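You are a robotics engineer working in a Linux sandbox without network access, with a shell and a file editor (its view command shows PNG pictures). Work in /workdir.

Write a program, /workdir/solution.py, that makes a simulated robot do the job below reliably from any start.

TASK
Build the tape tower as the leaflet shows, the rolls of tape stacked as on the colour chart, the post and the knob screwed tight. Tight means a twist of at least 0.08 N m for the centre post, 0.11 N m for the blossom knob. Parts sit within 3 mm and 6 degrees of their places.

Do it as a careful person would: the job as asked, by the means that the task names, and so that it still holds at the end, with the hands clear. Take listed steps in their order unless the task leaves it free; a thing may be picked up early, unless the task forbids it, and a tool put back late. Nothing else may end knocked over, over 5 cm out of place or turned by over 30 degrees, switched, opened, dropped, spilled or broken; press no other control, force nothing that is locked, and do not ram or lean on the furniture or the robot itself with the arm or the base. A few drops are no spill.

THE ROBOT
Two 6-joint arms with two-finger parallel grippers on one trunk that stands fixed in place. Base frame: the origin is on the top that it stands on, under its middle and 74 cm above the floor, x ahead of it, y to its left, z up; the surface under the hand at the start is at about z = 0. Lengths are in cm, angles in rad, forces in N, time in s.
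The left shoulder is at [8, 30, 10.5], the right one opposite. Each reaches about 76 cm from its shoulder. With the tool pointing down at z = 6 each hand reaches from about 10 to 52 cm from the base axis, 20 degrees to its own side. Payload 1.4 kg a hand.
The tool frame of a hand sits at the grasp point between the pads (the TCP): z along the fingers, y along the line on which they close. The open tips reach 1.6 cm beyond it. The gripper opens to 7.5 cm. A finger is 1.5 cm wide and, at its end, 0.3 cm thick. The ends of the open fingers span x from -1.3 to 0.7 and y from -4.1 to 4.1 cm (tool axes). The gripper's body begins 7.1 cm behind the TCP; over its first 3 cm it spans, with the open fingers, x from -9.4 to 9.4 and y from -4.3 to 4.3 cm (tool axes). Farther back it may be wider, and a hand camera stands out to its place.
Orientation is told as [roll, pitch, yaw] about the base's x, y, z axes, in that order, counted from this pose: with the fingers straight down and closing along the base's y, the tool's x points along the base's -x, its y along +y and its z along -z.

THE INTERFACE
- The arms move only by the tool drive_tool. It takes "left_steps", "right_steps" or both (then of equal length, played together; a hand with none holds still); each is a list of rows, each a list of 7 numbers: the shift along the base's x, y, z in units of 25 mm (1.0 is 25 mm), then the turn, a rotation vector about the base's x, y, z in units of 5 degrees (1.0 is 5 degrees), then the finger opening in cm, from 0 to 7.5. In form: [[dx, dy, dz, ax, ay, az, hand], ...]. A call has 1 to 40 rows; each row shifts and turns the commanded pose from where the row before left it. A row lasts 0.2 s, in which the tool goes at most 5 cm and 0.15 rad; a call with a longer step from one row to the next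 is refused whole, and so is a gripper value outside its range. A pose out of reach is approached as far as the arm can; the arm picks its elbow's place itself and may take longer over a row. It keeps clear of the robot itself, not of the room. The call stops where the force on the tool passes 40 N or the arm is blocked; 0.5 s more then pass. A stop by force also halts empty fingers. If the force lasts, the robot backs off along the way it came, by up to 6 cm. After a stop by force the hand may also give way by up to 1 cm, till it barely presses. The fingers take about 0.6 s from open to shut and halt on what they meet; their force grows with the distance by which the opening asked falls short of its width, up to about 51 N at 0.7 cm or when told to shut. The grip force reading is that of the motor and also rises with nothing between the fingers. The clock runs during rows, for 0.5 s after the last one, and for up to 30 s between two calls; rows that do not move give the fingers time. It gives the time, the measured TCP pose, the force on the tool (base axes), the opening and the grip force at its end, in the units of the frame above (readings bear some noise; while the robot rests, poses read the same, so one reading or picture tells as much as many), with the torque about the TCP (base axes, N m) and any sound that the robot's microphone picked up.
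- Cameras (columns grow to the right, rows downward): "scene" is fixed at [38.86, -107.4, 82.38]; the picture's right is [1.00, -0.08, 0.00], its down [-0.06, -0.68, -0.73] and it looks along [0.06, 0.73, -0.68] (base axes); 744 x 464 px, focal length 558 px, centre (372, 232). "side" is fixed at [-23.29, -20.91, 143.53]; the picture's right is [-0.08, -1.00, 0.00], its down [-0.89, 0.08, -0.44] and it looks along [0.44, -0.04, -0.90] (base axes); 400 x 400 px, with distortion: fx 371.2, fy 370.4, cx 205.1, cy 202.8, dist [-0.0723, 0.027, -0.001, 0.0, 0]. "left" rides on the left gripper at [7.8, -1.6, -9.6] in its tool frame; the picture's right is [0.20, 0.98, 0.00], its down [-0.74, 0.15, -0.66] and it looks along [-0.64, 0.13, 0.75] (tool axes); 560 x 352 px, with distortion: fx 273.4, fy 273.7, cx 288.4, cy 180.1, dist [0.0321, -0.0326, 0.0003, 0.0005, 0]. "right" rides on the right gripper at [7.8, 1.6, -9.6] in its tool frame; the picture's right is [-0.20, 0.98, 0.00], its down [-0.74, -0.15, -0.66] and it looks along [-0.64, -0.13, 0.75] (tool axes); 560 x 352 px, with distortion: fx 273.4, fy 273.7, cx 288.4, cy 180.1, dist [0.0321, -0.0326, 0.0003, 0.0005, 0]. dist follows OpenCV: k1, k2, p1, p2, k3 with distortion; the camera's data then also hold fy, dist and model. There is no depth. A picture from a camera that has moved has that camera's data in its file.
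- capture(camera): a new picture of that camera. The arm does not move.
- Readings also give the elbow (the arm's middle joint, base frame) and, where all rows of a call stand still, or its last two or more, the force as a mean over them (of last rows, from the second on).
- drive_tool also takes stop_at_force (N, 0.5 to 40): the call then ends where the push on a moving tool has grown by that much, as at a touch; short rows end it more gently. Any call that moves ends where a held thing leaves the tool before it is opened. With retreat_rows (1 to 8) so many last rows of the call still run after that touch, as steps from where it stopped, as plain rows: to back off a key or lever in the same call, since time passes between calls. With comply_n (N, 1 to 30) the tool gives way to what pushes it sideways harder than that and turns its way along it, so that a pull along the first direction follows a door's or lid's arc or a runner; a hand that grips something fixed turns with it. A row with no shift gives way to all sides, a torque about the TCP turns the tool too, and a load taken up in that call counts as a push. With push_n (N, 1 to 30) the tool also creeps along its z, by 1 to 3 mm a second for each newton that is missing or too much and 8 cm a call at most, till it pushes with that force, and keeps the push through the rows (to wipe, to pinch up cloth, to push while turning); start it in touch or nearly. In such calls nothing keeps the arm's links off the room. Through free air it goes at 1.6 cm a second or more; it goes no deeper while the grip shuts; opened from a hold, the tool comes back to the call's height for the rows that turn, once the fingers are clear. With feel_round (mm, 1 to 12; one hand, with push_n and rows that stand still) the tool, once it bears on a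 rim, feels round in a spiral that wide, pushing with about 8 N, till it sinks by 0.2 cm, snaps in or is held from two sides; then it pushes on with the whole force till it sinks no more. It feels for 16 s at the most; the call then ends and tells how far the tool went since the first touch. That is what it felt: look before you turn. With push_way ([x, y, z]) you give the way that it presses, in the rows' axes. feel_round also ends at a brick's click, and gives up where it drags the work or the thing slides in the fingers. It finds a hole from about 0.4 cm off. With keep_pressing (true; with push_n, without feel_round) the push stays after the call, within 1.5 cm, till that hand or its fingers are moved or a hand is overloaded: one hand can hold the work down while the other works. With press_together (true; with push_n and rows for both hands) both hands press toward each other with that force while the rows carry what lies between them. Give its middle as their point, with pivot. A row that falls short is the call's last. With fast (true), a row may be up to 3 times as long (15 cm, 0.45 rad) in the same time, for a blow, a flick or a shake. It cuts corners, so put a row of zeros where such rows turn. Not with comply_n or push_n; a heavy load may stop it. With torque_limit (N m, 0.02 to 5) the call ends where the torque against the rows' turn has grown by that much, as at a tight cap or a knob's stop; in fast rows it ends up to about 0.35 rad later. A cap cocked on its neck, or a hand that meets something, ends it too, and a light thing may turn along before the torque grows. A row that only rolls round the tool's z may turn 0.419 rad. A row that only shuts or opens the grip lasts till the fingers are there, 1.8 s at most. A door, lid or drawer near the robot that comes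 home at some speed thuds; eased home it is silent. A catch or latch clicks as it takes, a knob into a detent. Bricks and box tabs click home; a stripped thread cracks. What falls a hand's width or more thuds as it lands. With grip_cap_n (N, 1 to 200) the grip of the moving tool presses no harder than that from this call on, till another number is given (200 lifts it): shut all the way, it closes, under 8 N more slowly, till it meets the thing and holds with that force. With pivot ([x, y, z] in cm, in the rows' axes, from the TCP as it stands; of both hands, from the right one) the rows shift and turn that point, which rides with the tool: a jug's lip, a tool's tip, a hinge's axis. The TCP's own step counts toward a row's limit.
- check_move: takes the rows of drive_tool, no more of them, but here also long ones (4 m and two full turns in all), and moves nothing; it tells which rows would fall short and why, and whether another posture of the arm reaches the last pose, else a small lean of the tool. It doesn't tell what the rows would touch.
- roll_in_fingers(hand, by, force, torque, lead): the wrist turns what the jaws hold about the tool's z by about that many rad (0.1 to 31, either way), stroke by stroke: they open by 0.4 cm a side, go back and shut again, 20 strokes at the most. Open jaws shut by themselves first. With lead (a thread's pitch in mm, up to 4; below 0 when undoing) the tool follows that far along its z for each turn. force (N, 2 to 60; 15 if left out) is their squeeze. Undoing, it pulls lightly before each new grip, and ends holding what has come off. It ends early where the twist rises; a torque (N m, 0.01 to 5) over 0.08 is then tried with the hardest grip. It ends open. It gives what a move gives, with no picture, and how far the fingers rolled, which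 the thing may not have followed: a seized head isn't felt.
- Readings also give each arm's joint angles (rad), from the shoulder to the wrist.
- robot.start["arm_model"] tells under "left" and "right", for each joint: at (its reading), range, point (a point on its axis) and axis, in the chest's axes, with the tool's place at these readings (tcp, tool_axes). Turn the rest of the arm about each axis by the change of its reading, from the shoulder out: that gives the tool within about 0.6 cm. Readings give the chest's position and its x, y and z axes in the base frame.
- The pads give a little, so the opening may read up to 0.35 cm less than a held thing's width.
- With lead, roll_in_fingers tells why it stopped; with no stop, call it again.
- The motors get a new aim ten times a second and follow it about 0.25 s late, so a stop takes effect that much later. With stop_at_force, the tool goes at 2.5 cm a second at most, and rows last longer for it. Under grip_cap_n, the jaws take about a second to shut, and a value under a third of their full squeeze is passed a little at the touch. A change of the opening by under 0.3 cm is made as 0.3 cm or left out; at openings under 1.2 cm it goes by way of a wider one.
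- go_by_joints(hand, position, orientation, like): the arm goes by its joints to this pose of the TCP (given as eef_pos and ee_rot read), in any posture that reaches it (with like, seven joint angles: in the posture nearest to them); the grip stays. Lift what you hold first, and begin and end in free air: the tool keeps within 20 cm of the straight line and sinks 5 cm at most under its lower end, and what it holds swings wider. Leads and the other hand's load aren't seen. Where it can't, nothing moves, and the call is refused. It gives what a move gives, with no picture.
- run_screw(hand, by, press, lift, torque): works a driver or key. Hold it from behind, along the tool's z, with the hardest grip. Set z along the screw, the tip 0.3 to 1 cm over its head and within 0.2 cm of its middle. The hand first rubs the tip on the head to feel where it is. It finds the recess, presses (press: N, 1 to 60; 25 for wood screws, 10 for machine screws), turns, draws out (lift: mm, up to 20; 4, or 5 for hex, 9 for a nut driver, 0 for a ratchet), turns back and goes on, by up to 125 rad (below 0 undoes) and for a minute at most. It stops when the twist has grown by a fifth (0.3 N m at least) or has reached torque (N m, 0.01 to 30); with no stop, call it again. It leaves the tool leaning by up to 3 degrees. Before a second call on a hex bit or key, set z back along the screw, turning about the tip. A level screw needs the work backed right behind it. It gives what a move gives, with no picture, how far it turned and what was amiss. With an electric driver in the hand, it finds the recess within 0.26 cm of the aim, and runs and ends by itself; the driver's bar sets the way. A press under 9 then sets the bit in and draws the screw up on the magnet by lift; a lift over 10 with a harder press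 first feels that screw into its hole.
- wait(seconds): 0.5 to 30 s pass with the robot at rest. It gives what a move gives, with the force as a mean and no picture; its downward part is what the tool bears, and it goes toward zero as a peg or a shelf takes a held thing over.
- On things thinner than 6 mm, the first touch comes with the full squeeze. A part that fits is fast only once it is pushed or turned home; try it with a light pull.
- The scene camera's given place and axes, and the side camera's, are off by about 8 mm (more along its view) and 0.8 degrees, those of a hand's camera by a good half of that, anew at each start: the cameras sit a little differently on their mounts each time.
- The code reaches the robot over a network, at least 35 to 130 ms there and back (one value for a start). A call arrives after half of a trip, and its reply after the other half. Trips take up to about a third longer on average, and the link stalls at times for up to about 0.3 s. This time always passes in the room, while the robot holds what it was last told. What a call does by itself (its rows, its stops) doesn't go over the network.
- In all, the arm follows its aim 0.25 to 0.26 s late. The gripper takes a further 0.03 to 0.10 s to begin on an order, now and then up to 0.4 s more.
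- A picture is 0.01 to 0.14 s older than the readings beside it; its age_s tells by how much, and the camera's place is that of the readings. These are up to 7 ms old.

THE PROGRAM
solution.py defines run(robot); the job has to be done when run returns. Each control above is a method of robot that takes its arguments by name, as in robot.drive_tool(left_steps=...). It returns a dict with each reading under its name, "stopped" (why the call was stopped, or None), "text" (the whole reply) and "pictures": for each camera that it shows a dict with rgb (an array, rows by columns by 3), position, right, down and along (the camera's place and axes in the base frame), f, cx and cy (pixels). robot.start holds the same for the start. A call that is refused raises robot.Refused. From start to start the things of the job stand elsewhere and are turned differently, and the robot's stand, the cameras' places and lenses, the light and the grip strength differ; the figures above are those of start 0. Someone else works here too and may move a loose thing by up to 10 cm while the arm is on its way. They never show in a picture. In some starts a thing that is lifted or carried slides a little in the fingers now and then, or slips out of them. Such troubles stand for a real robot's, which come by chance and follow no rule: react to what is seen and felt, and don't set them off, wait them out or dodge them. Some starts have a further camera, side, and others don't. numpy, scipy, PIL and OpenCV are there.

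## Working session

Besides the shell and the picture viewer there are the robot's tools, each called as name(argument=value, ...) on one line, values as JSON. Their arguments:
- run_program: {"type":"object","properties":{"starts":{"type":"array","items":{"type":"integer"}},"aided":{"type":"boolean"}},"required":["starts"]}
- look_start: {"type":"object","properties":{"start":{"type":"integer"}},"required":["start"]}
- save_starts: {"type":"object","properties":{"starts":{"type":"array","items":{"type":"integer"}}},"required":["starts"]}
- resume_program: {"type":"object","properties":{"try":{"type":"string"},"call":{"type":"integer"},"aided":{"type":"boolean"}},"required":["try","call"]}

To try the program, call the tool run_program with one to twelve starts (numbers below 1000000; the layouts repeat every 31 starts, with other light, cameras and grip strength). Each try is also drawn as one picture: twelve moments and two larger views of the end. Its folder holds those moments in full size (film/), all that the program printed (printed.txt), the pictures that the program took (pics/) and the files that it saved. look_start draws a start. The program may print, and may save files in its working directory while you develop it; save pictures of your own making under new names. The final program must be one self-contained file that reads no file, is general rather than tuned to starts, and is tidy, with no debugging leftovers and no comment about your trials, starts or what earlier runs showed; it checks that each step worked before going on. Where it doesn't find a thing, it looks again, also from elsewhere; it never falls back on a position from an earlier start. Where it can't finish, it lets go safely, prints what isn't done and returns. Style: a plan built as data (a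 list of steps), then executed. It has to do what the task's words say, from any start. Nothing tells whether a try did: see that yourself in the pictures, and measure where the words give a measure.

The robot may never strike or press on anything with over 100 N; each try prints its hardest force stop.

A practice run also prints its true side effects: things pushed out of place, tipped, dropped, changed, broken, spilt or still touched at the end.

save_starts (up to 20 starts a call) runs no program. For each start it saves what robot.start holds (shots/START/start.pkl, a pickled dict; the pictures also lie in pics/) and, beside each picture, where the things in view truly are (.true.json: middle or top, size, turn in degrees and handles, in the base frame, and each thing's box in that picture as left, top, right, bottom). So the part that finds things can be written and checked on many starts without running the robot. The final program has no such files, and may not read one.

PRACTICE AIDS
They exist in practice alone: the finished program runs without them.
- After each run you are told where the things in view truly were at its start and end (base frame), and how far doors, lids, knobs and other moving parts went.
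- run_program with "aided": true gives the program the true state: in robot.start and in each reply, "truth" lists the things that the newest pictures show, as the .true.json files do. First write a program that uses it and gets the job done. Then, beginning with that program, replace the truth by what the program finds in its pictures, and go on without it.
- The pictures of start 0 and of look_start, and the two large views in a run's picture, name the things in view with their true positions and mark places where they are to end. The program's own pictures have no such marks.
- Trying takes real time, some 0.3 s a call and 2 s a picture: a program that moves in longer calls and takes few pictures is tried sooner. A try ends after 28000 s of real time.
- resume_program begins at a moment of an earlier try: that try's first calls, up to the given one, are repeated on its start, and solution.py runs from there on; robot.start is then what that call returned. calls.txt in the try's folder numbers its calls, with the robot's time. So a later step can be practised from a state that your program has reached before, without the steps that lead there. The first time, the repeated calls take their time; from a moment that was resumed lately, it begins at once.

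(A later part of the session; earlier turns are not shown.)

```bash
cd /workdir && sed -n 1250,1730p final.py
```

```text
                return True
        return False

    def _elsewhere(self, view):
        for guess in first_guesses(view, "base")[:3]:
            if apart(guess.at, self.pose.at) < 14:
                for spin in (0, -12, 12, -24, 24):
                    yield upright(guess.at, self.pose.yaw + spin * DEG)


# The points round the middle of a patch of the table that have to show for a part on it to be found.
PATCH = np.r_[circle(4) * 2.2 + UP, circle(4) * 1.8 + UP * SHOULDER][:, None]


class Bench:
    """All that is known of the table, and how well each patch of it has been seen."""

    def __init__(self, eye, idle):
        foot = eye.arm.linkage.foot
        self.eye, self.fixed = eye, mast_columns() + arm_columns(idle)
        self.guards = pedestal_columns(foot)[1:] + guard_columns(foot) + guard_columns(idle.arm.linkage.foot)
        self.parts, self.boards, self.tower = [], [], None
        self.stands, self.load_columns = [], []
        self.beyond, self.last_loss = None, None
        cells = np.array([(x, y, 0.0) for x in range(-12, 90, 3) for y in range(-108, 110, 3)])
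        reach = np.linalg.norm(cells - foot, axis=1)
        self.cells = cells[(reach > 7) & (reach < 80)]
        self.grains = np.full(len(self.cells), 0.6)

    def place_robot(self):
        """Move the robot's fixed parts into the frame of the true poses."""
        drift = self.eye.arm.linkage.drift()
        self.fixed, self.guards = shifted_columns(self.fixed, drift), shifted_columns(self.guards, drift)

    def columns(self, without=None):
        loose = [column for part in self.parts if part is not without for column in part.columns]
        return self.fixed + self.stands + loose + (self.tower.columns(without) if self.tower else [])

    def space(self, without=None, **options):
        return Space(self.eye, self.columns(without) + self.guards, self.boards, **options)

    def screens(self):
        """Columns that block the view of the table: the robot, its load and the tower as a whole."""
        screens = self.fixed + self.load_columns + pedestal_columns(self.eye.arm.linkage.foot)[:1]
        if self.tower:
            top = max(column[4] for column in self.tower.columns())
            screens.append((*self.tower.pose.at[:2], 7.2, 0, top if self.tower.filled else BASE_TOP))
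        return screens

    def in_sight(self, eye, points):
        """Which points have nothing big between them and a camera."""
        clear = ~hidden(eye, points, self.screens())
        rays = points + (eye - points) * np.linspace(0, 0.8, 12)[:, None, None]
        for board in self.boards:
            clear &= (board_distances(rays, board) > 0).all(0)
        return clear

    def patches_in_sight(self, eye, cells):
        return self.in_sight(eye, (cells + PATCH[:4] / [2, 2, 1]).reshape(-1, 3)).reshape(4, -1).all(0)

    def find_boards(self):
        """Place the leaflet and the chart; the wall is just behind the leaflet."""
        frame = self.tower.pose.turned(-60 * DEG * UP)
        leaflet, chart = (find_board(self.eye.views, board, frame) for board in (leaflet_board(), chart_board()))
        self.boards = [board for board in (leaflet, chart) if board]
        if leaflet:
            self.boards.append(Board(leaflet.pose @ Pose([17, 0, 0]), 400.0, 200.0, 0.0, None))
        if chart:
            self.stands = [(*chart.pose.place([-0.6, side, 0])[:2], 1.9, 0, 1.4) for side in np.linspace(-7, 7, 8)]
        return bool(leaflet and chart)

    def find_base(self, views):
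        """Set up the tower where these pictures show the base best."""
        found = [seen for view in views for guess in first_guesses(view, "base")[:2]
                 for seen in [sighting(view, "base", guess)] if seen]
        if found:
            best = max(found, key=lambda seen: seen.weight).pose
            self.tower = Tower(fit(views, best, base_outline, freedom(0.5, yaw=0.2)).pose)
        return bool(found)

    def note_extent(self):
        """Note how far each patch is beyond where the parts lie; so far at least does the table reach."""
        places = [part.pose.at for part in self.parts] + list(self.tower.pose.place(circle(8) * BASE_RADIUS))
        hull = cv2.convexHull(np.float32(places)[:, :2].copy())
        self.beyond = np.array([max(0, -cv2.pointPolygonTest(hull, (x, y), True)) for x, y, _ in self.cells])

    def loose(self, kind):
        return [part for part in self.parts if part.kind == kind]

    def wanted(self, kind):
        """How many parts of a kind are not yet in the tower."""
        return KINDS[kind].count - sum(seat.kind == kind for seat in self.tower.filled)

    def update(self, view):
        """Take in all that a picture shows of the loose parts."""
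        for kind in ("plate", "post", "spindle", "knob", "roll"):
            if self.wanted(kind) or self.loose(kind):
                for seen in self._update_kind(view, kind):
                    if self.eye.learning and kind == "roll":
                        self.eye.mark(view, seen)
        shown = view.sees(self.cells + PATCH).all(0) & self.patches_in_sight(view.pose.at, self.cells)
        self.grains[shown] = np.minimum(self.grains, view.grain(self.cells))[shown]

    def _update_kind(self, view, kind):
        radius, found = KINDS[kind].radius, []
        known = [part for part in self.loose(kind) if part.pose.lean < 15 * DEG]
        guesses = [part.pose for part in known] + first_guesses(view, kind)
        places = np.reshape([guess.at for guess in guesses], (-1, 3)) + UP
        for guess in itertools.compress(guesses, self.in_sight(view.pose.at, places)):
            if any(apart(guess.at, seen.pose.at) < radius + 1 for seen in found):
                continue
            posts = [c for part in self.parts if apart(part.pose.at, guess.at) > radius + 1 for c in part.columns]
            seen = sighting(view, kind, guess, posts + self.screens())
            if seen and all(apart(seen.pose.at, other.pose.at) > radius + 1 for other in found):
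                found.append(seen)
                part = next((p for p in known if apart(p.pose.at, seen.pose.at) < radius + 1), None)
                if part is None:
                    part = Part(kind, seen.pose, seen.tone)
                    self.parts.append(part)
                part.add(seen, view)
        for part in known:
            if part.view is not view and self._plain_to_see(view, part):
                part.doubts += 2 if view.bare(part.pose.place(KINDS[kind].skin)) > 0.8 else 1
                if part.doubts >= 2 and 1500 * part.doubts / view.grain(part.pose.at) ** 2 > part.weight:
                    self.forget(part)
        return found

    def _plain_to_see(self, view, part):
        points = part_balls(part.kind, part.pose)[:, :3]
        others = [column for other in self.parts for column in other.columns
                  if apart(other.pose.at, part.pose.at) > KINDS[other.kind].radius + KINDS[part.kind].radius]
        shown = view.sees(points) & self.in_sight(view.pose.at, points + UP * 0.1) & ~hidden(view.pose.at, points, others)
        return shown.mean() > 0.9 and view.grain(part.pose.at) < 0.2

    def forget(self, part):
        """A part is no longer where it was: the table round there has to be seen again."""
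        if part in self.parts:
            self.parts.remove(part)
        self.unsee(part.pose.at, 14)

    def unsee(self, at, radius):
        self.last_loss = at
        self.grains[np.linalg.norm(self.cells - at * [1, 1, 0], axis=1) < radius] = 0.6

    def discount(self, indices):
        """Expect less of patches that were looked for, whether they showed or not."""
        self.grains[indices] = np.minimum(self.grains[indices], np.minimum(self.grains[indices], 0.4) * 0.7 + 0.04)

    def rolls(self):
        """The loose rolls by their colours, shared out so that all fit best."""
        colours = [colour for colour in TAPES if all(seat.colour != colour for seat in self.tower.filled)]
        rolls = self.loose("roll")
        costs = np.reshape([tape_mismatch(roll.tone, colour) for roll in rolls for colour in colours],
                           (len(rolls), len(colours)))
        pairs = zip(*linear_sum_assignment(np.minimum(costs, 0.4) ** 2))
        return {colours[c]: rolls[r] for r, c in pairs if costs[r, c] < 0.3}

    def part_for(self, seat):
        """The loose part that is to go to a seat; None if none is known."""
        if seat.kind == "roll":
            return self.rolls().get(seat.colour)
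        return max(self.loose(seat.kind), key=lambda part: part.weight, default=None)

    def complete(self):
        return (len(self.rolls()) >= self.wanted("roll")
                and all(len(self.loose(kind)) >= self.wanted(kind) for kind in ("plate", "post", "spindle", "knob")))

    def unseen(self, near, spread):
        """For each patch of the table, how much a missing part is to be expected there."""
        free = column_gaps(np.pad(self.cells + UP, ((0, 0), (0, 1)))[:, None], self.screens()) > 1.5
        for board in self.boards:
            free &= board_distances(self.cells, board) > 1.5
        distances = np.linalg.norm(self.cells - near * [1, 1, 0], axis=1)
        chance = np.exp(-(distances / spread) ** 2 - (self.beyond / 18) ** 2)
        return free * chance * np.clip((self.grains - 0.12) / 0.25, 0.01, 1) ** 2


# ------------------------------------------------------------ looking round

class Scout:
    """Takes the hand camera round the table."""

    # Swing toward the mast, reach, height, tilt and turn of the hand, for the first look round.
    TOUR = [(70, 19, 15, 0, 60), (65, 20, 17, 5, 0), (35, 24, 14, 0, 105), (32, 22, 17, 5, 0),
            (38, 18, 14, 0, -112), (10, 25, 20, 15, 0), (0, 26, 14, 15, 55), (-10, 26, 14, 15, -55),
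            (-38, 18, 14, 0, 112), (-32, 22, 17, 5, 0), (-35, 24, 14, 0, -105), (-65, 22, 17, 5, 0),
            (-70, 22, 15, 0, -55)]
    ABOVE_ALL = ROD_TOP + 0.6

    def __init__(self, robot, side):
        self.arm = Arm(robot, side)
        self.eye = Eye(self.arm)
        self.bench = Bench(self.eye, Eye(Arm(robot, "left" if side == "right" else "right")))
        self.foot = self.arm.linkage.foot
        self.rest = self.arm.reading
        self.dice = np.random.default_rng(0)
        self.lookout = Pose([*self.rest.at[:2], max(self.rest.at[2], 15)], tool_axes(bearing(self.rest.at - self.foot), 8 * DEG))

    def go(self, pose, space):
        self.arm.travel(space.route(self.arm.angles, self.arm.posture(pose)))

    def can_go(self, space, poses):
        """Whether there is a way to the first of some poses, and the robot lets the tool go on through the others."""
        arm = self.arm
        try:
            way = space.route(arm.angles, arm.posture(poses[0]))
            return arm.can_pass([arm.linkage.tool(angles) for angles in way[::-4][::-1]] + [arm.order(pose) for pose in poses[1:]])
        except Trouble:
            return False

    def tour(self):
        """Look round from near the arm's foot, and find the base."""
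        self.eye.adopt(View(self.arm.robot.start["pictures"][self.arm.side]), OPEN)
        self.arm.glide(self.lookout)
        inward = -np.sign(self.foot[1]) * DEG
        space = self.bench.space(floor=self.ABOVE_ALL)
        for swing, reach, height, tilt, spin in self.TOUR[::1 if self.arm.angles[0] / inward > -20 else -1]:
            pose = Pose(self.foot + reach * heading(swing * inward) + UP * height,
                        tool_axes((swing + spin) * inward, tilt * DEG))
            if space.gap([pose]) > 1.3:
                self.go(pose, space)
                self.eye.look()
        self.eye.adjust()
        self.bench.place_robot()
        if not self.bench.find_base(self.eye.views) or apart(self.bench.tower.pose.at, self.foot) > 46:
            raise Trouble("the base is not within this arm's reach")

    def stand_down(self):
        """Go back to where the arm stood at first."""
        self.go(self.lookout, self.bench.space())
        self.arm.follow(straight(self.arm.aim, self.rest, 2.0))

    def survey(self):
        """Place the base, the boards and the parts, and look further till nothing is missing."""
        self.tour()
        self.bench.find_boards()
        for view in self.eye.views:
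            self.bench.update(view)
        for _ in range(14):
            if self.bench.complete():
                break
            self.bench.note_extent()
            self.peer(self.bench.unseen(self.bench.tower.pose.at, 50))
        self.eye.calibrate()
        self.bench.find_base(self.eye.views)
        self.bench.find_boards()
        self.bench.note_extent()
        self.eye.stop_learning()

    def outlooks(self):
        """Poses of the tool from which to look at the table."""
        for swing, reach, height, tilt, spin in itertools.product(
                range(-105, 106, 15), (16, 24, 32, 40, 48, 55), (14.2, 18), (0, 15, 30), (0, -50, 50, -105, 105)):
            pose = Pose(self.foot + reach * heading(swing * DEG) + UP * height, tool_axes((swing + spin) * DEG, tilt * DEG))
            angles = self.arm.linkage.solve(pose, margin=4 * DEG)
            if angles is not None:
                yield pose, angles

    def peer(self, interest):
        """Look from about where the patches of most interest show best."""
        bench, lens, now = self.bench, self.eye.latest, self.arm.angles
        chosen = np.argsort(-interest)[:250]
        cells, space = bench.cells[chosen], bench.space(floor=self.ABOVE_ALL)

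        def gains(pose, angles):
            camera = pose @ self.eye.mount()
            fineness = np.clip((0.36 - lens.grain(cells, camera)) / 0.2, 0, 1)
            ease = self.dice.uniform(0.8, 1) / (1 + 0.1 * length(angles - now))
            return interest[chosen] * lens.sees(cells + PATCH, camera).all(0) * fineness * ease

        def loss(outlook):
            pose, gain = outlook
            return gain @ ~bench.patches_in_sight((pose @ self.eye.mount()).at, cells) if space.gap([pose]) > 2 else np.inf

        outlooks = [(pose, gains(pose, angles)) for pose, angles in self.outlooks()]
        best = itertools.islice(ranked([(-outlook[1].sum(), outlook) for outlook in outlooks], loss), 40)
        pose, gain = next((outlook for outlook, _ in best if self.can_go(bench.space(), outlook[:1])), (None, None))
        if pose is None:
            bench.discount(chosen[:60])
            return
        self.go(pose, bench.space())
        bench.discount(chosen[gain > 0])
        bench.update(self.eye.look())


def working_sides(start):
    """Both arms' names, first that of the arm on whose side the scene camera shows the rolls."""
    view = View(start["pictures"]["scene"])
    middle = np.array([(x, y, 0.0) for x in range(10, 50, 2) for y in range(-45, 45, 2)])
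    view.develop(np.nanmedian(view.sample(view.project(middle), view.rgb), 0))
    rolls = filter(None, (sighting(view, "roll", guess) for guess in first_guesses(view, "roll")))
    return ("left", "right") if sum(seen.pose.at[1] for seen in rolls) > 0 else ("right", "left")


# ---------------------------------------------------------- choosing a grip

# How a kind of part is gripped: at which height, how far beyond the TCP, its width
# there, with what force, and how far the fingers may lean when it is set in place.
Grip = namedtuple("Grip", "height depth width force lean")
GRIPS = {
    "post": Grip(5.2, 0.0, 1.9, 22, 26 * DEG),
    "spindle": Grip(5.3, 0.0, 2.6, 22, 31 * DEG),
    "roll": Grip(1.1, 0.9, 4.0, 14, 26 * DEG),
    "plate": Grip(1.4, 0.9, 2.9, 28, 36 * DEG),
    "knob": Grip(1.2, 0.9, 3.25, 22, 21 * DEG),
}
SCREWS, TALL = ("post", "knob"), ("post", "spindle")
# By how much the fingers open beyond a part: to take it, to take it in a tight place, and to let it go.
WIDE, NARROW, LOOSE = 2.6, 1.5, 1.1
HOVER = 7.5
LEAST_GAP, LOWEST_CAMERA = 0.25, 2.4

# Where a part is to be set down: its pose there, and the heights above that at
# which it may bump into something on the way, the highest first.
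Goal = namedtuple("Goal", "pose ledges")
# How it gets there: its pose with the yaw chosen, and from how high it is let go.
Placing = namedtuple("Placing", "pose drop")


# A place on which shut fingers bear to draw a part nearer: how far beyond and beside its middle
# it is, how high, and the longest pull on it. If they slip to its near side, a roll tips over.
Hook = namedtuple("Hook", "beyond beside height pull")
HOOKS = {
    "roll": (Hook(ROLL_RADIUS + 0.3, 0, ROLL_HEIGHT - 0.25, 4.0), Hook(0, ROLL_BORE, ROLL_HEIGHT - 0.2, 3.0)),
    "plate": (Hook(HUB_RADIUS, 0, HUB_TOP - 0.2, 20.0),),
    "knob": (Hook(KNOB_RADIUS, 0, KNOB_HEIGHT - 0.2, 20.0),),
}


def hook_pose(part, hook, axes):
    """The tool with the underside of its shut fingers at a part's edge."""
    outward = heading(bearing(axes[:, 2]))
    under = np.cross(axes[:, 2], np.cross(outward, UP))
    edge = part.pose.at + hook.beyond * outward + hook.height * UP
    return Pose(edge + axes @ [0.3 + hook.beside, 0, -0.45] - 0.35 * under, axes)


def grip_pose(part, yaw, tilt):
    """The tool with its pads round a part."""
    grip, axes = GRIPS[part.kind], tool_axes(yaw, tilt)
    return Pose(part.pose.place(UP * grip.height) - grip.depth * axes[:, 2], axes)


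def facing(tool):
    """The yaw and the tilt of a tool whose fingers close along a level line."""
    yaw = bearing(tool.axes[:, 1]) - 90 * DEG
    return yaw, math.atan2(tool.axes[:, 2] @ heading(yaw), -tool.axes[2, 2])


def backed(tool, distance, climb=1.0):
    """The tool raised, and drawn back the more, the more it leans."""
    return tool.shifted(distance * (climb * UP - tool.axes[:, 2] * [1, 1, 0]))


class Grasp(namedtuple("Grasp", "tool opening stretched", defaults=(False,))):
    """The tool's pose at a part, the fingers' opening, and whether the arm is then at full stretch."""

    def backed(self, distance):
        return backed(self.tool, distance, 0.4 if self.stretched else 1.0)

    def shifted(self, shift):
        """The grasp moved along with its part, but at full stretch only sideways."""
        outward = heading(bearing(self.tool.axes[:, 2]))
        return self._replace(tool=self.tool.shifted(shift - self.stretched * (shift @ outward) * outward))


def gap_cost(gap, wanted):
    return np.inf if gap < LEAST_GAP else 2 * max(0.0, 1 - gap / wanted) ** 2


class Planner:
    """Chooses how to hold a part so that it can be both taken and set down."""

    def __init__(self, bench):
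        self.bench, self.linkage = bench, bench.eye.arm.linkage
        self.failures = []

    def shunning(self, tool):
        """What it costs to bring the tool to much the same pose as has failed before."""
        count = sum(apart(tool.at, failed.at) < 3 and length(tool.to(failed)[1]) < 22 * DEG for failed in self.failures)
        return 3 * count if count < 4 else np.inf

    def strain(self, tool):
        """How awkward a pose of the tool is; infinite if it is out of reach."""
        angles = self.linkage.solve(tool)
        if angles is None:
            return np.inf
        spare = np.minimum(angles - self.linkage.limits[:, 0], self.linkage.limits[:, 1] - angles).min()
        return (0.25 * angles[5] ** 2 + 0.3 * angles[4] ** 2 + ((facing(tool)[1] - 10 * DEG) / (30 * DEG)) ** 2 / 2
                + max(0, 1 - angles[2] / (35 * DEG)) ** 2 + max(0, 1 - spare / (12 * DEG)) ** 2)

    def crowding(self, part, grasp):
        """What it costs to bring the open fingers down round a part; infinite if they would hit something."""
        way = [grasp.backed(distance) for distance in (0, 2.5, 1.2, 5, HOVER)]
        for leeway in (0.0, 1.5) if apart(part.pose.at, self.linkage.foot) < 20 else (0.0,):
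            space = self.bench.space(part, opening=grasp.opening, floor=part.pose.at[2], leeway=leeway)
            if space.gap(way[:2]) > LEAST_GAP:
                return gap_cost(space.gap(way, floor=False, exact=False), 1.4) + 1.5 * leeway
        return np.inf

    def grasps(self, part, goal=None):
        """The ways to take a part, to a goal if one is given, the best first."""
        radial, width, placings = bearing(part.pose.at - self.linkage.foot), GRIPS[part.kind].width, {}

        def surcharge(grasp):
            cost, hold = self.crowding(part, grasp), grasp.tool.inverse() @ part.pose
            if goal is None or cost == np.inf:
                return cost
            key = tuple((hold.axes if part.kind == "plate" else hold.axes[:, 2]).round(2).ravel())
            if key not in placings:
                placings[key] = self.placing(part, hold, goal)[1]
            return cost + placings[key]

        tools = [grip_pose(part, radial + spin * DEG, tilt * DEG) for spin in range(-120, 121, 15) for tilt in range(-55, 46, 5)]
        grasps = [(cost + extra, Grasp(tool, width + beyond)) for tool in tools for cost in [self.strain(tool) + self.shunning(tool)]
                  for beyond, extra in ((WIDE, 0), (NARROW, 1.2))]
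        return (grasp for grasp, _ in ranked(grasps, surcharge))

    def pinches(self, part):
        """The ways to take a tall part at full stretch, the best first.

        Rolling the hand lifts its camera off the table. The fingers go deep, as so far out a place is less sure.
        """
        radial, grip, grasps = bearing(part.pose.at - self.linkage.foot), GRIPS[part.kind], []
        for spin, tilt, roll in itertools.product((-6, 0, 6), range(50, 81, 2), range(-48, 49, 8)):
            axes = tool_axes(radial + spin * DEG, tilt * DEG, roll * DEG)
            for deeper, lower in itertools.product(np.linspace(-3, 2, 11), (0, 0.5, 1)):
                tool = Pose(part.pose.place(UP * (grip.height - lower)) + deeper * axes[:, 2] * [1, 1, 0], axes)
                grasps.append((self.strain(tool) + abs(roll) / 15 - 5 * deeper - 2 * lower,
                               Grasp(tool, grip.width + WIDE + abs(roll) / 25, True)))
        return (grasp for grasp, _ in ranked(grasps, functools.partial(self.crowding, part)))

    def placing(self, part, hold, goal):
        return next(self.placings(part, hold, goal), (None, np.inf))

    def placings(self, part, hold, goal, slack=0.0):
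        """The ways to set a held part down with their costs, the best first. It leans if the camera would be too low."""
        grip, tool = GRIPS[part.kind], hold.inverse()
        yaw, tilt = facing(tool)
        if goal.ledges and abs(tilt) > grip.lean + slack:
            return iter(())
        space = self.bench.space(part, opening=grip.width + LOOSE)
        top = max(goal.ledges, default=0.0) + 3
        drops = np.arange(0, top - 2.9, 0.5) if part.kind == "roll" else [0.0]
        if part.kind == "plate" and goal.ledges:
            yaws = goal.pose.yaw + np.arange(3) * 120 * DEG
        else:
            yaws = bearing(goal.pose.at - self.linkage.foot) - yaw + np.arange(-120, 121, 15) * DEG

        def surcharge(placing):
            way = [placing.pose.shifted(UP * rise) @ tool for rise in np.linspace(placing.drop, top, 6)]
            if part.kind in SCREWS and goal.ledges:
                way += [placing.pose.turned(-UP * spin * DEG) @ tool for spin in (30, 60, 90)]
            return gap_cost(space.gap(way, floor=False), 0.8) + self.strain(way[5]) / 2

        camera = tool.place(self.bench.eye.given.at)
        leaning = Pose().turned(np.cross(camera, UP) * max(0.0, LOWEST_CAMERA - camera[2]) / length(camera[:2]) ** 2)
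        poses = [upright(goal.pose.at, yaw) @ leaning for yaw in yaws]
        return ranked([(strain / 2 + 0.6 * drop, Placing(pose, drop))
                       for pose in poses for strain in [self.strain(pose @ tool)] for drop in drops], surcharge)

    def arc(self, seat):
        """Poses of the tool, 8 degrees apart, for the longest clockwise stroke on a screw."""
        part = Part(seat.kind, self.bench.tower.place(seat))
        space = self.bench.space(seat, opening=GRIPS[seat.kind].width + 1.6)
        radial, arcs = bearing(part.pose.at - self.linkage.foot), []
        for tilt in np.arange(0, 26, 5) * DEG:
            tools = [grip_pose(part, radial + spin * DEG, tilt) for spin in range(104, -105, -8)]
            free = [self.strain(tool) < np.inf and space.gap([tool], floor=False) > 0.9 for tool in tools]
            arcs += [[tool for tool, _ in run] for ok, run in itertools.groupby(zip(tools, free), lambda pair: pair[1]) if ok]
        return min(arcs, key=lambda arc: 2 * np.mean([self.strain(tool) for tool in arc]) - len(arc), default=[])

    def hauls(self, part, hook):
        """The tool's poses for hooking a part, each with the shift that draws it nearer, the best first."""
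        space, outward = self.bench.space(part, opening=0.0, floor=part.pose.at[2]), bearing(part.pose.at - self.linkage.foot)
        distance = min(max(apart(part.pose.at, self.linkage.foot) - 59, 5), hook.pull)

        def surcharge(haul):
            tool, shift = haul
            way = [backed(tool, rise) for rise in (3, 6)] + [tool.shifted(shift * share) for share in np.linspace(0, 1, 6)]
            swept = np.array([part_balls(part.kind, part.pose.shifted(shift * share)) for share in np.linspace(0.2, 1, 8)])
```

```bash
cd /workdir && sed -n 1730,2020p final.py
```

```text
            swept = np.array([part_balls(part.kind, part.pose.shifted(shift * share)) for share in np.linspace(0.2, 1, 8)])
            return (gap_cost(space.gap(way, floor=False), 1.4) + gap_cost(space.gap(way), 0.5)
                    + min(3, gap_cost(column_gaps(swept, space.columns).min(), 1.5)))

        hauls = [(hook_pose(part, hook, tool_axes(yaw, tilt * DEG, roll * DEG)), -distance * heading(yaw))
                 for yaw in outward + np.arange(-45, 46, 15) * DEG for tilt in (*range(30, 66, 5), 67, 69) for roll in (-90, 90)]
        costs = [self.strain(tool) + self.shunning(tool) for tool, _ in hauls]
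        return (haul for haul, _ in ranked(zip(costs, hauls), surcharge))

    def free_spot(self, part, hold):
        """A placing on a free patch of the table, from where the part is easy to take."""
        bench, radius = self.bench, KINDS[part.kind].radius
        spots = bench.cells[bench.beyond == 0]
        columns = [column for column in bench.columns() if column[3] < 15]
        room = np.minimum.reduce([np.min([np.linalg.norm(spots[:, :2] - c[:2], axis=1) - c[2] for c in columns], 0)]
                                 + [board_distances(spots, board) for board in bench.boards]) - radius
        costs = (np.maximum(1 - room / 6, 0) ** 2 * 6 + ((np.linalg.norm(spots - self.linkage.foot, axis=1) - 40) / 14) ** 2
                 + np.linalg.norm(spots - part.pose.at, axis=1) / 50)
        placings = (self.placing(part, hold, Goal(Pose(spots[k]), ()))[0] for k in np.argsort(costs) if room[k] > 1.2)
        return next(filter(None, placings), None)


# ---------------------------------------------------------------- building

# The heights at which the foot of a part may land on something on its way home.
LEDGES = {
    "post": (STUD_TOP,),
    "spindle": (PEG_TOP,),
    "roll": (BASE_TOP + PIN_TOP, BASE_TOP + SHOULDER),
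    "plate": (BASE_TOP + ROD_TOP, BASE_TOP + PIN_TOP),
    "knob": (BASE_TOP + ROD_TOP,),
}
# How far above home a part may come to rest and still be in: screws wait on their threads.
STANDS_PROUD = {"post": 0.9, "spindle": 0.7, "roll": 0.6, "plate": 0.45, "knob": 0.7}
# Where round the likeliest place a hole is sought, along the hand's heading and across it.
SEARCH = 0.06 * np.array([(-1, 0), (-1, 0), (-3, 0), (1, 0), (-5, 0), (-1, 2), (-1, -2), (-3, -2), (-3, 2), (1, 2), (1, -2),
                          (3, 0), (-7, 0), (-5, 2), (-5, -2), (-1, 4), (-1, -4), (5, 0)])
BESIDE_HOLE = (0.0, 0.65)
# The twist to screw to, and the grip for that.
TWISTS = {"post": (0.125, 35), "knob": (0.18, 30)}


class Builder(Scout):
    """Takes the parts, sets them in place and screws them tight."""

    def __init__(self, robot, side):
        super().__init__(robot, side)
        self.planner = Planner(self.bench)
        self.load, self.hold, self.purpose = None, None, None
        self.doubted = None

    # Steps of the plan.

    def make_room(self, _seat=None):
        """Move away the parts that the tower, once it is higher, would shut in at the arm's foot."""
        self.purpose = None
        for _ in range(8):
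            shut_in = [part for part in self.bench.parts if part.kind != "post" and apart(part.pose.at, self.foot) < 11.5
                       and apart(part.pose.at, self.bench.tower.pose.at) < 22]
            if self.load:
                self.set_aside()
            elif not any(self.go_for(part) for part in shut_in):
                return

    def install(self, seat):
        """Bring a part to its seat, by way of a new grip where that is needed, and see that it sits there."""
        tower = self.bench.tower
        if seat == self.doubted and not (seat in tower.filled or self.load or self.bench.part_for(seat)):
            tower.filled.append(seat)
        for _ in range(24):
            if seat in tower.filled:
                if any(self.shows(seat, view) for view in self.tower_views(seat)):
                    return
                tower.filled.remove(seat)
                self.doubted = seat
                self.bench.unsee(tower.pose.at, 25)
            if self.load is None:
                self.fetch(seat)
                continue
            placing = self.purpose == seat and self.choose_placing(self.goal(seat))
            if placing:
                self.insert(seat, placing)
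            else:
                self.set_aside()
        raise Trouble("the part doesn't get there")

    def tighten(self, seat):
        """Turn a screw, stroke by stroke, till its twist is well over what is asked."""
        arm, tower, grip = self.arm, self.bench.tower, GRIPS[seat.kind]
        wanted, force = TWISTS[seat.kind]
        twists = []
        for stroke in range(24):
            arc = self.planner.arc(seat)
            if len(arc) < 6:
                raise Trouble("no room to turn the screw")
            arc = [tower.pose.inverse() @ tool for tool in arc]
            self.swing_back([tower.pose @ tool for tool in arc], grip.width + 1.6)
            before = tower.pose
            self.sight()
            arc = [before.shifted(tower.pose.at - before.at) @ tool for tool in arc]
            arm.settle(arc[0], 0.12)
            if abs(arm.grip(0, grip_cap_n=force) - grip.width) > 0.5:
                raise Trouble("the screw is not between the fingers")
            done, rows, tight = 1, 2, False
            while done < len(arc) and not tight:
                arm.drive([arm.order(tool) for tool in arc[done:done + rows]])
                twists.append(arm.read("torque")[2])
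                beyond_friction = np.array(twists[-3:]) - np.clip(np.median(twists), 0.03, 0.08)
                done, rows = done + rows, 1 if beyond_friction[-1] > 0.05 else 2
                tight = len(twists) > 2 and max(beyond_friction.mean(), beyond_friction[-1] - 0.08) > wanted
            arm.grip(grip.width + 1.6)
            if tight:
                self.rise(3)
                return self.sight()
        raise Trouble("the screw doesn't come tight")

    def withdraw(self, _seat=None):
        """Take the hand clear of the tower."""
        self.rise(3)
        outward = bearing(self.bench.tower.pose.at - self.foot)
        space = self.bench.space(floor=ROD_TOP)
        poses = [Pose(self.foot + 20 * heading(outward + swing * DEG) + 20 * UP, tool_axes(outward + swing * DEG, 10 * DEG))
                 for swing in (0, -20, 20, -40, 40)]
        self.go(max(poses, key=lambda pose: min(space.gap([pose]), 5)), self.bench.space())

    # Taking a part.

    def goal(self, seat):
        return Goal(self.bench.tower.place(seat), [height - seat.height for height in LEDGES[seat.kind]])

    def find(self, seat):
        """The part for a seat. If none is known, it is sought ever farther round where one was last missed."""
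        bench = self.bench
        for spread in np.geomspace(11, 80, 24):
            if bench.part_for(seat):
                return bench.part_for(seat)
            self.peer(bench.unseen(bench.tower.pose.at if bench.last_loss is None else bench.last_loss, spread))
        bench.unsee(bench.tower.pose.at, 100)
        raise Trouble("the part is nowhere to be seen")

    def fetch(self, seat):
        """Take the part for a seat, or else do what brings that nearer."""
        part, self.purpose = self.find(seat), seat
        if self.go_for(part, self.planner.grasps(part, self.goal(seat))) or self.go_for(part) or self.haul(part):
            return
        self.planner.failures.clear()
        self.purpose = None
        others = sorted(self.bench.parts, key=lambda other: apart(other.pose.at, part.pose.at))[1:]
        if any(self.go_for(other) or self.haul(other) for other in others if apart(other.pose.at, part.pose.at) < 14):
            return
        if not (part.kind in TALL and self.go_for(part, self.planner.pinches(part))):
            self.bench.parts.remove(part)
            raise Trouble("the part can't be reached")

    def go_for(self, part, grasps=None):
        """Look at a part from above, and take it if it is as expected; tells whether there was a way to try."""
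        arm, grasps = self.arm, itertools.islice(grasps or self.planner.grasps(part), 40)
        grasp = next((grasp for grasp in grasps if self.can_come_at(grasp, HOVER)), None)
        if grasp is None:
            return False
        expected = part.pose.at
        high = self.hover(part, grasp, HOVER)
        grasp = grasp.shifted(part.pose.at - expected)
        if high and (self.purpose is None or self.bench.part_for(self.purpose) is part):
            self.planner.failures.append(grasp.tool)
            if self.planner.crowding(part, grasp) < np.inf and arm.can_pass(straight(arm.aim, arm.order(grasp.tool), 2)):
                self.take(part, grasp, high)
        return True

    def can_come_at(self, grasp, distance):
        self.arm.opening = grasp.opening
        return self.can_go(self.space(), [grasp.backed(distance * share) for share in (1, 0.5, 0)])

    def hover(self, part, grasp, distance):
        """Look at a part from a distance before a grasp; gives the picture if the part is still about there."""
        expected, self.arm.opening = part.pose, grasp.opening
        self.go(grasp.backed(distance), self.space())
        view = self.eye.look()
        self.bench.update(view)
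        if part.view is not view:
            self.planner.failures.append(grasp.tool)
            part.doubts += 1
            if part.doubts >= 4:
                self.bench.forget(part)
        return view if part.view is view and apart(part.pose.at, expected.at) < 2 else None

    def take(self, part, grasp, high):
        arm, grip = self.arm, GRIPS[part.kind]
        arm.glide(grasp.backed(2.5))
        pose = self.close_look(part, high)
        if pose is None or apart(grasp.shifted(pose.at - part.pose.at).tool.at, grasp.tool.at) > 1.2:
            return arm.glide(grasp.backed(HOVER))
        grasp = grasp.shifted(pose.at - part.pose.at)
        arm.glide(grasp.backed(0.4), 1.2)
        arm.settle(grasp.tool, 0.2)
        width = arm.grip(0, grip_cap_n=grip.force)
        if abs(width - grip.width) > 0.45:
            arm.grip(grasp.opening)
            arm.glide(grasp.backed(HOVER))
            raise Trouble("the fingers closed to %.1f cm" % width)
        hold = arm.pose.inverse() @ pose
        self.load, self.hold = part, hold.shifted([0, -hold.place(UP * grip.height)[1], 0])
        self.bench.parts.remove(part)
        self.planner.failures.clear()
        arm.glide(backed(arm.pose, 4), 1.5)
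        if grasp.stretched:
            self.see_skew()

    def see_skew(self):
        """Find how a pinched part sits: the fingers turn it by some of their roll, and ride up on it."""
        view = self.eye.look()
        tool, outline = self.eye.tool(view), outline_of(self.load.kind)
        starts = [tool @ self.hold.shifted([down, 0, 0]).turned(UP * spin * DEG, np.zeros(3))
                  for spin in range(-48, 49, 8) for down in (-0.6, 0, 0.6, 1.2)]
        found = max((fit([view], start, outline, freedom(1, 1, 0.1), (), (20, 12, 6, 3, 2)) for start in starts),
                    key=lambda each: each.count)
        self.hold = tool.inverse() @ found.pose

    def close_look(self, part, high):
        """A part's pose by a picture from right before it and one from farther off; None if it doesn't show well."""
        low, outline, posts = self.eye.look(), outline_of(part.kind, part.tone), self.bench.columns(part)
        found = fit([high, low], part.pose, outline, freedom(1, 0.3, yaw=0.2 if KINDS[part.kind].period else 0), posts)
        check = fit([low], found.pose, outline, freedom(0.5, 0.1), posts, (3, 2))
        if check.share < 0.4:
            check = fit([low], part.pose, outline, freedom(1, 0.5, yaw=0.2 if KINDS[part.kind].period else 0), posts, (20, 12, 6, 3, 2))
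        return check.pose if check.share >= 0.4 else None

    def haul(self, part):
        """Draw a far part nearer with the tips of the shut fingers; tells whether there was a way to try."""
        arm, expected = self.arm, part.pose.at
        hooks = HOOKS.get(part.kind, ()) if apart(expected, self.foot) > 50 else ()
        hauls = (haul for hook in hooks for haul in itertools.islice(self.planner.hauls(part, hook), 25))
        tool, shift = next((haul for haul in hauls if self.can_come_at(Grasp(haul[0], 0.0), 6)), (None, None))
        if tool is None:
            return False
        shown = self.hover(part, Grasp(tool, 0.0), 6)
        tool = tool.shifted(part.pose.at - expected)
        if shown and self.planner.strain(tool) < np.inf:
            arm.glide(backed(tool, 1.0))
            arm.settle(tool, 0.3)
            for pose in straight(tool, tool.shifted(shift), 1.0):
                arm.nudge(pose)
            arm.glide(backed(arm.pose, 5))
            self.bench.forget(part)
            self.bench.last_loss = part.pose.at + shift
        return True

    # Setting it down.

    def space(self):
        """What the hand has to keep clear of, with its load if it has one."""
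        if self.load is None:
            return self.bench.space(opening=self.arm.opening)
        return self.bench.space(opening=GRIPS[self.load.kind].width, load=part_balls(self.load.kind, self.hold))

    def choose_placing(self, goal):
        """The best way to set the load down, if possible one that the robot allows all the way; None if there is none."""
        def allowed(placing):
            return self.can_go(self.space(), [placing.pose.shifted(UP * rise) @ self.hold.inverse()
                                              for rise in (goal.ledges[0] + 3, placing.drop - 0.3)])

        found = [placing for placing, _ in itertools.islice(self.planner.placings(self.load, self.hold, goal, 4 * DEG), 8)]
        return next(itertools.chain(filter(allowed, found), found), None)

    def carry(self, pose):
        """Take the load through free air till it is at a pose."""
        self.go(pose @ self.hold.inverse(), self.space())

    def load_columns(self, tool):
        return part_columns(self.load.kind, tool @ self.hold) if self.load else []

    def overlooks(self, axes=None, seat=None):
        """Pictures of the tower from up to three places beside it, where the hand and its load hide little of it.

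        If possible the tool has these axes, and this seat shows.
        """
        tower, lens, space = self.bench.tower, self.eye.latest, self.space()
        outward = bearing(tower.pose.at - self.foot)

        def shown(tool):
            camera = tool @ self.eye.mount()
            points = tower.pose.place(tower.outline(tower.pose.inverse().place(camera.at)).points)
            count = (lens.sees(points, camera) & ~hidden(camera.at, points, self.load_columns(tool))).sum()
            if seat:
                points = part_balls(seat.kind, tower.place(seat))[:, :3]
                count *= 0.05 + (lens.sees(points, camera) & ~hidden(camera.at, points, tower.columns(seat))).mean()
            return count * (2 if tool.axes is axes else 1)

        turns = [tool_axes(outward + spin * DEG, tilt * DEG) for spin in (-25, 0, 25) for tilt in (10, 22)] + [axes]
        tools = [Pose(tower.pose.at + turn_z(outward) @ [-back, side, height], each) for each in turns if each is not None
                 for back, side, height in itertools.product((2, 6, 10), (-13, -8, 8, 13), (16, 20))]
```

```bash
cd /workdir && sed -n 2020,2295p final.py
```

```text
                 for back, side, height in itertools.product((2, 6, 10), (-13, -8, 8, 13), (16, 20))]
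        visited = []
        for tool in sorted((tool for tool in tools if space.gap([tool]) > 2), key=shown, reverse=True):
            if len(visited) < 3 and all(apart(tool.at, at) > 8 for at in visited) and self.can_go(space, [tool]):
                visited.append(tool.at)
                self.go(tool, space)
                view = self.eye.look()
                if tower.track(view, self.load_columns(self.eye.tool(view)), steady=False):
                    yield view

    def overlook(self, axes=None):
        view = next(self.overlooks(axes), None)
        if view is None:
            raise Trouble("the tower is nowhere to be seen")
        return view

    def tower_views(self, seat):
        """Pictures in which the tower shows: first from where the hand is, then from places that face a seat."""
        view = self.eye.look()
        if self.bench.tower.track(view, (), steady=False):
            yield view
        yield from self.overlooks(seat=seat)

    def sight(self, height=None):
        """See where the tower is, unless the plate hides it, and how the load sits; height is that of its foot, if known."""
        view, tower = self.eye.look(), self.bench.tower
        shown = tower.track(view, self.load_columns(self.eye.tool(view)), steady=self.load is not None)
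        if not shown and not (self.load and self.load.kind == "plate"):
            raise Trouble("the tower doesn't show")
        if self.load:
            self.see_load(view, height)
        return view

    def see_load(self, view, height=None):
        """Fit the load to a picture: where it was, or else slid down the pads. height is that of its foot, if known."""
        tool, kind = self.eye.tool(view), self.load.kind
        pose, yaw, outline = tool @ self.hold, facing(tool)[0], outline_of(kind, self.load.tone)
        if height is not None:
            pose = Pose([*pose.at[:2], height], pose.axes)
        spin, lean = 0.1 * bool(KINDS[kind].period), 0.002 if kind == "knob" else 0.02
        found = fit([view], pose, outline, [0.25, 0.12, 0.03, lean, lean, spin], (), (8, 5, 2.5, 2), yaw=yaw)
        if found.share < 0.5 or apart(found.pose.at, pose.at) > 0.17:
            spread = [0.25, 0.12, 0.8 if height is None else 0.03, lean, 3 * lean, 2 * spin]
            starts = [pose.shifted(-down * UP).turned(spin * sense * UP) for sense in ((-2, 0, 2) if spin else (0,))
                      for down in ((0, 0.4, 0.8, 1.3) if height is None else (0,))]
            slid = max((fit([view], pose, outline, spread, (), (12, 8, 5, 2.5, 2), start, yaw) for start in starts),
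                       key=lambda each: each.share)
            found = slid if slid.share > max(found.share + 0.1, 0.42) else found
        self.hold = tool.inverse() @ (found.pose if found.share > 0.3 else pose)

    def lower(self, target, ledges, depth):
        """Lower the load onto a pose, till it bears on something or is at a depth; tells how high it is then.

        The arm is soft: what the load bears on shows in how far the tool lags behind its aim.
        """
        arm, lag, height = self.arm, 0.0, (self.arm.pose @ self.hold).at[2] - target.at[2]
        for _ in range(60):
            if height <= depth + 0.1:
                break
            near = min(abs(height - ledge - 0.2) for ledge in (*ledges, 0.0)) < 0.9
            step, before = 0.3 if near else 0.7, height - arm.aim.at[2]
            if lag < 0.75:
                arm.nudge(target.shifted(UP * (height - step)) @ self.hold.inverse())
            else:
                arm.drive([arm.aim.shifted(-0.3 * UP)])
            height = (arm.pose @ self.hold).at[2] - target.at[2]
            lag += height - arm.aim.at[2] - before
            if arm.halted:
                break
            if lag > (1.15 if near else 1.6):
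                arm.drive([arm.aim.shifted(UP * (lag - 0.8))])
                break
        return height

    def wiggle(self):
        """Move the load round in a small circle and twist it to and fro, to free it where it binds."""
        arm, axis = self.arm, (self.arm.aim @ self.hold).at
        ways = [*circle(8), *circle(8), np.zeros(3)]
        arm.drive([arm.aim.turned(UP * way[1] * 4 * DEG, axis).shifted(0.25 * way) for way in ways])

    def insert(self, seat, placing):
        """Set the load on its seat, looking and trying again where it lands on a ledge, and let it go.

        A tall part that has slid in the fingers, or binds, is set aside for a new grip.
        """
        arm, tower, kind = self.arm, self.bench.tower, seat.kind
        ledges, local = self.goal(seat).ledges, tower.pose.inverse() @ placing.pose
        depth, home = placing.drop + 0.1 if kind == "roll" else -0.4, placing.drop + STANDS_PROUD[kind]

        def line_up(shift):
            arm.glide((tower.pose @ local).shifted(UP * (ledges[0] + 0.9)) @ self.hold.inverse(), 1.2)
            self.sight()
            return (tower.pose @ local).shifted(turn_z(facing(arm.pose)[0]) @ [*shift, 0])

        if kind == "plate":
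            self.see_load(self.overlook((placing.pose @ self.hold.inverse()).axes))
        self.carry((tower.pose @ local).shifted(UP * (ledges[0] + 3)))
        self.sight()
        if kind == "knob":
            self.feel_height(line_up(BESIDE_HOLE), ledges[0])
        for shift in SEARCH:
            target = line_up(shift)
            if kind in TALL and abs(self.hold.inverse().at[2] - GRIPS[kind].height) > 0.6:
                return self.set_aside()
            rest = self.lower(target, ledges, depth)
            for _ in range(2):
                if home < rest < ledges[0] - 0.25:
                    self.wiggle()
                    rest = self.lower(target, ledges, depth)
            if rest <= home or kind == "roll" and rest < ledges[-1] - ROLL_HEIGHT - 0.5:
                return self.release(seat, ledges[0] + 3 - rest)
            self.sight(next((target.at[2] + ledge for ledge in ledges if -0.25 < rest - ledge < 1.6), None))
            self.rise(max(ledges[0] + 0.9 - rest, 0.5))
            if kind in TALL and rest < ledges[0] - 0.25:
                return self.set_aside()
        raise Trouble("the part doesn't go on")

    def feel_height(self, target, ledge):
        """Touch the load down on a ledge, which tells how far it stands out of the fingers."""
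        rest = self.lower(target, [ledge], ledge - 0.7)
        self.sight(target.at[2] + ledge)
        self.rise(0.9)

    def release(self, seat, rise):
        """Let the load go at its seat; a screw is first started on its thread."""
        arm, axis = self.arm, (self.arm.pose @ self.hold).at
        if seat.kind in SCREWS:
            arm.drive([arm.order(arm.pose.turned(-UP * spin * DEG, axis).shifted(-0.6 * UP)) for spin in range(8, 89, 8)])
        self.load = None
        self.bench.tower.filled.append(seat)
        arm.grip(GRIPS[seat.kind].width + LOOSE)
        self.rise(rise)

    def shows(self, seat, view):
        """Whether a picture shows a part at a seat."""
        home, outline = self.bench.tower.place(seat), seat_outline(seat)
        if seat.kind == "knob":
            home = upright(home.at, knob_yaw(view, home.at + 0.35 * UP))
        spread = freedom(0.1 if seat.colour else 0.02, 0.5, 0.01, 0.1 * (seat.kind == "knob"))
        found = fit([view], home, outline, spread, self.bench.tower.columns(seat), (8, 5, 2.5, 2))
        return found.share > 0.3 and found.count > 10 and abs(found.pose.at[2] - home.at[2]) < STANDS_PROUD[seat.kind]

    def set_aside(self):
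        """Set the load down on a free patch of the table."""
        arm, part = self.arm, self.load
        placing = self.planner.free_spot(part, self.hold)
        if placing is None:
            raise Trouble("no free place on the table")
        self.carry(placing.pose.shifted(3 * UP))
        view = self.eye.look()
        self.see_load(view)
        self.bench.load_columns = self.load_columns(arm.pose)
        self.bench.update(view)
        self.bench.load_columns = []
        if column_gaps(part_balls(part.kind, placing.pose)[None], self.bench.columns()).min() < 0.6:
            return
        arm.glide(placing.pose.shifted(1.2 * UP) @ self.hold.inverse(), 1.2)
        self.lower(placing.pose, (), -1.5)
        pose = arm.pose @ self.hold
        part.pose, part.weight, self.load = upright(pose.at * [1, 1, 0], pose.yaw), 500.0, None
        self.bench.parts.append(part)
        arm.grip(GRIPS[part.kind].width + WIDE)
        arm.glide(backed(arm.pose, 5))

    # Small moves.

    def rise(self, height):
        self.arm.glide(self.arm.pose.shifted(UP * height), 1.5)

    def swing_back(self, arc, opening):
        """Bring the open fingers round a screw, at the start of a stroke."""
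        arm = self.arm
        nearest = int(np.argmin([length(arm.pose.to(tool)[1]) for tool in arc]))
        arm.opening = opening
        if apart(arm.pose.at, arc[nearest].at) > 1.0:
            self.go(arc[nearest].shifted(4.5 * UP), self.bench.space(opening=opening))
            self.sight()
        arm.glide(arc[nearest], 1.5)
        if nearest:
            arm.follow([arm.order(tool) for tool in arc[nearest - 1::-1]])

    def give_up(self):
        """Set down what the hand holds, and take it clear."""
        for _ in range(4):
            if self.load:
                self.set_aside()
        self.withdraw()

    def recover(self):
        """After trouble: see whether the load is still there, and get the hand into free air."""
        arm = self.arm
        if self.load and abs(arm.read("width") - GRIPS[self.load.kind].width) > 0.6:
            self.load = None
            self.bench.unsee(arm.pose.at, 25)
        if self.load is None:
            arm.grip(min(arm.read("width") + 1.2, OPEN))
        if arm.pose.at[2] < 13:
            near_tower = apart(arm.pose.at, self.bench.tower.pose.at) < BASE_RADIUS
            arm.glide(arm.pose.shifted(UP * (14.5 - arm.pose.at[2])) if near_tower else backed(arm.pose, 4))
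        self.overlook()


# ----------------------------------------------------------------- the job

Step = namedtuple("Step", "name action seat")
ATTEMPTS = 6


def make_plan():
    """The steps of the leaflet, in its order."""
    post, knob = Seat("post", None, BASE_TOP), Seat("knob", None, BASE_TOP + SHOULDER + HUB_TOP)
    plan = [Step("make room round the base", Builder.make_room, None),
            Step("set the centre post on the base", Builder.install, post),
            Step("screw the centre post tight", Builder.tighten, post)]
    plan += [Step(f"set a spindle on the {stack} peg", Builder.install, Seat("spindle", peg, BASE_TOP))
             for stack, (peg, _) in CHART.items()]
    plan += [Step(f"stack the {colour} roll at the {stack}", Builder.install,
                  Seat("roll", peg, BASE_TOP + level * ROLL_HEIGHT, colour))
             for stack, (peg, colours) in CHART.items() for level, colour in enumerate(colours)]
    return plan + [Step("put the top plate on", Builder.install, Seat("plate", None, BASE_TOP + SHOULDER)),
                   Step("set the blossom knob on the post", Builder.install, knob),
                   Step("screw the blossom knob tight", Builder.tighten, knob),
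                   Step("take the hand clear", Builder.withdraw, None)]


def attempted(robot, name, action, *arguments):
    """Whether an action goes through without trouble."""
    try:
        action(*arguments)
    except (Trouble, robot.Refused) as trouble:
        print(f"Trouble while trying to {name}: {trouble}")
        return False
    return True


def get_ready(robot):
    """Look round with the likelier arm, at last with the other; gives the builder that has the base in reach, or None."""
    likelier, other = working_sides(robot.start)
    for side in (likelier, likelier, likelier, other):
        builder = Builder(robot, side)
        if attempted(robot, f"look round with the {side} arm", builder.survey):
            return builder
        attempted(robot, f"take the {side} arm back", builder.stand_down)
    return None


def carry_out(builder, step):
    """Do a step, if need be in several attempts; tells whether it is done."""
    robot = builder.arm.robot
    for _ in range(ATTEMPTS):
        if attempted(robot, step.name, step.action, builder, step.seat):
            return True
        attempted(robot, "get the hand into free air", builder.recover)
    return False


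def execute(builder, plan):
    """Work through a plan; gives the steps that are left undone."""
    for done, step in enumerate(plan):
        if not carry_out(builder, step):
            attempted(builder.arm.robot, "let go safely", builder.give_up)
            return plan[done:]
    return []


def run(robot):
    plan = make_plan()
    builder = get_ready(robot)
    undone = execute(builder, plan) if builder else plan
    for step in undone:
        print("Not done:", step.name)
    if not undone:
        print("The tape tower is built.")
```

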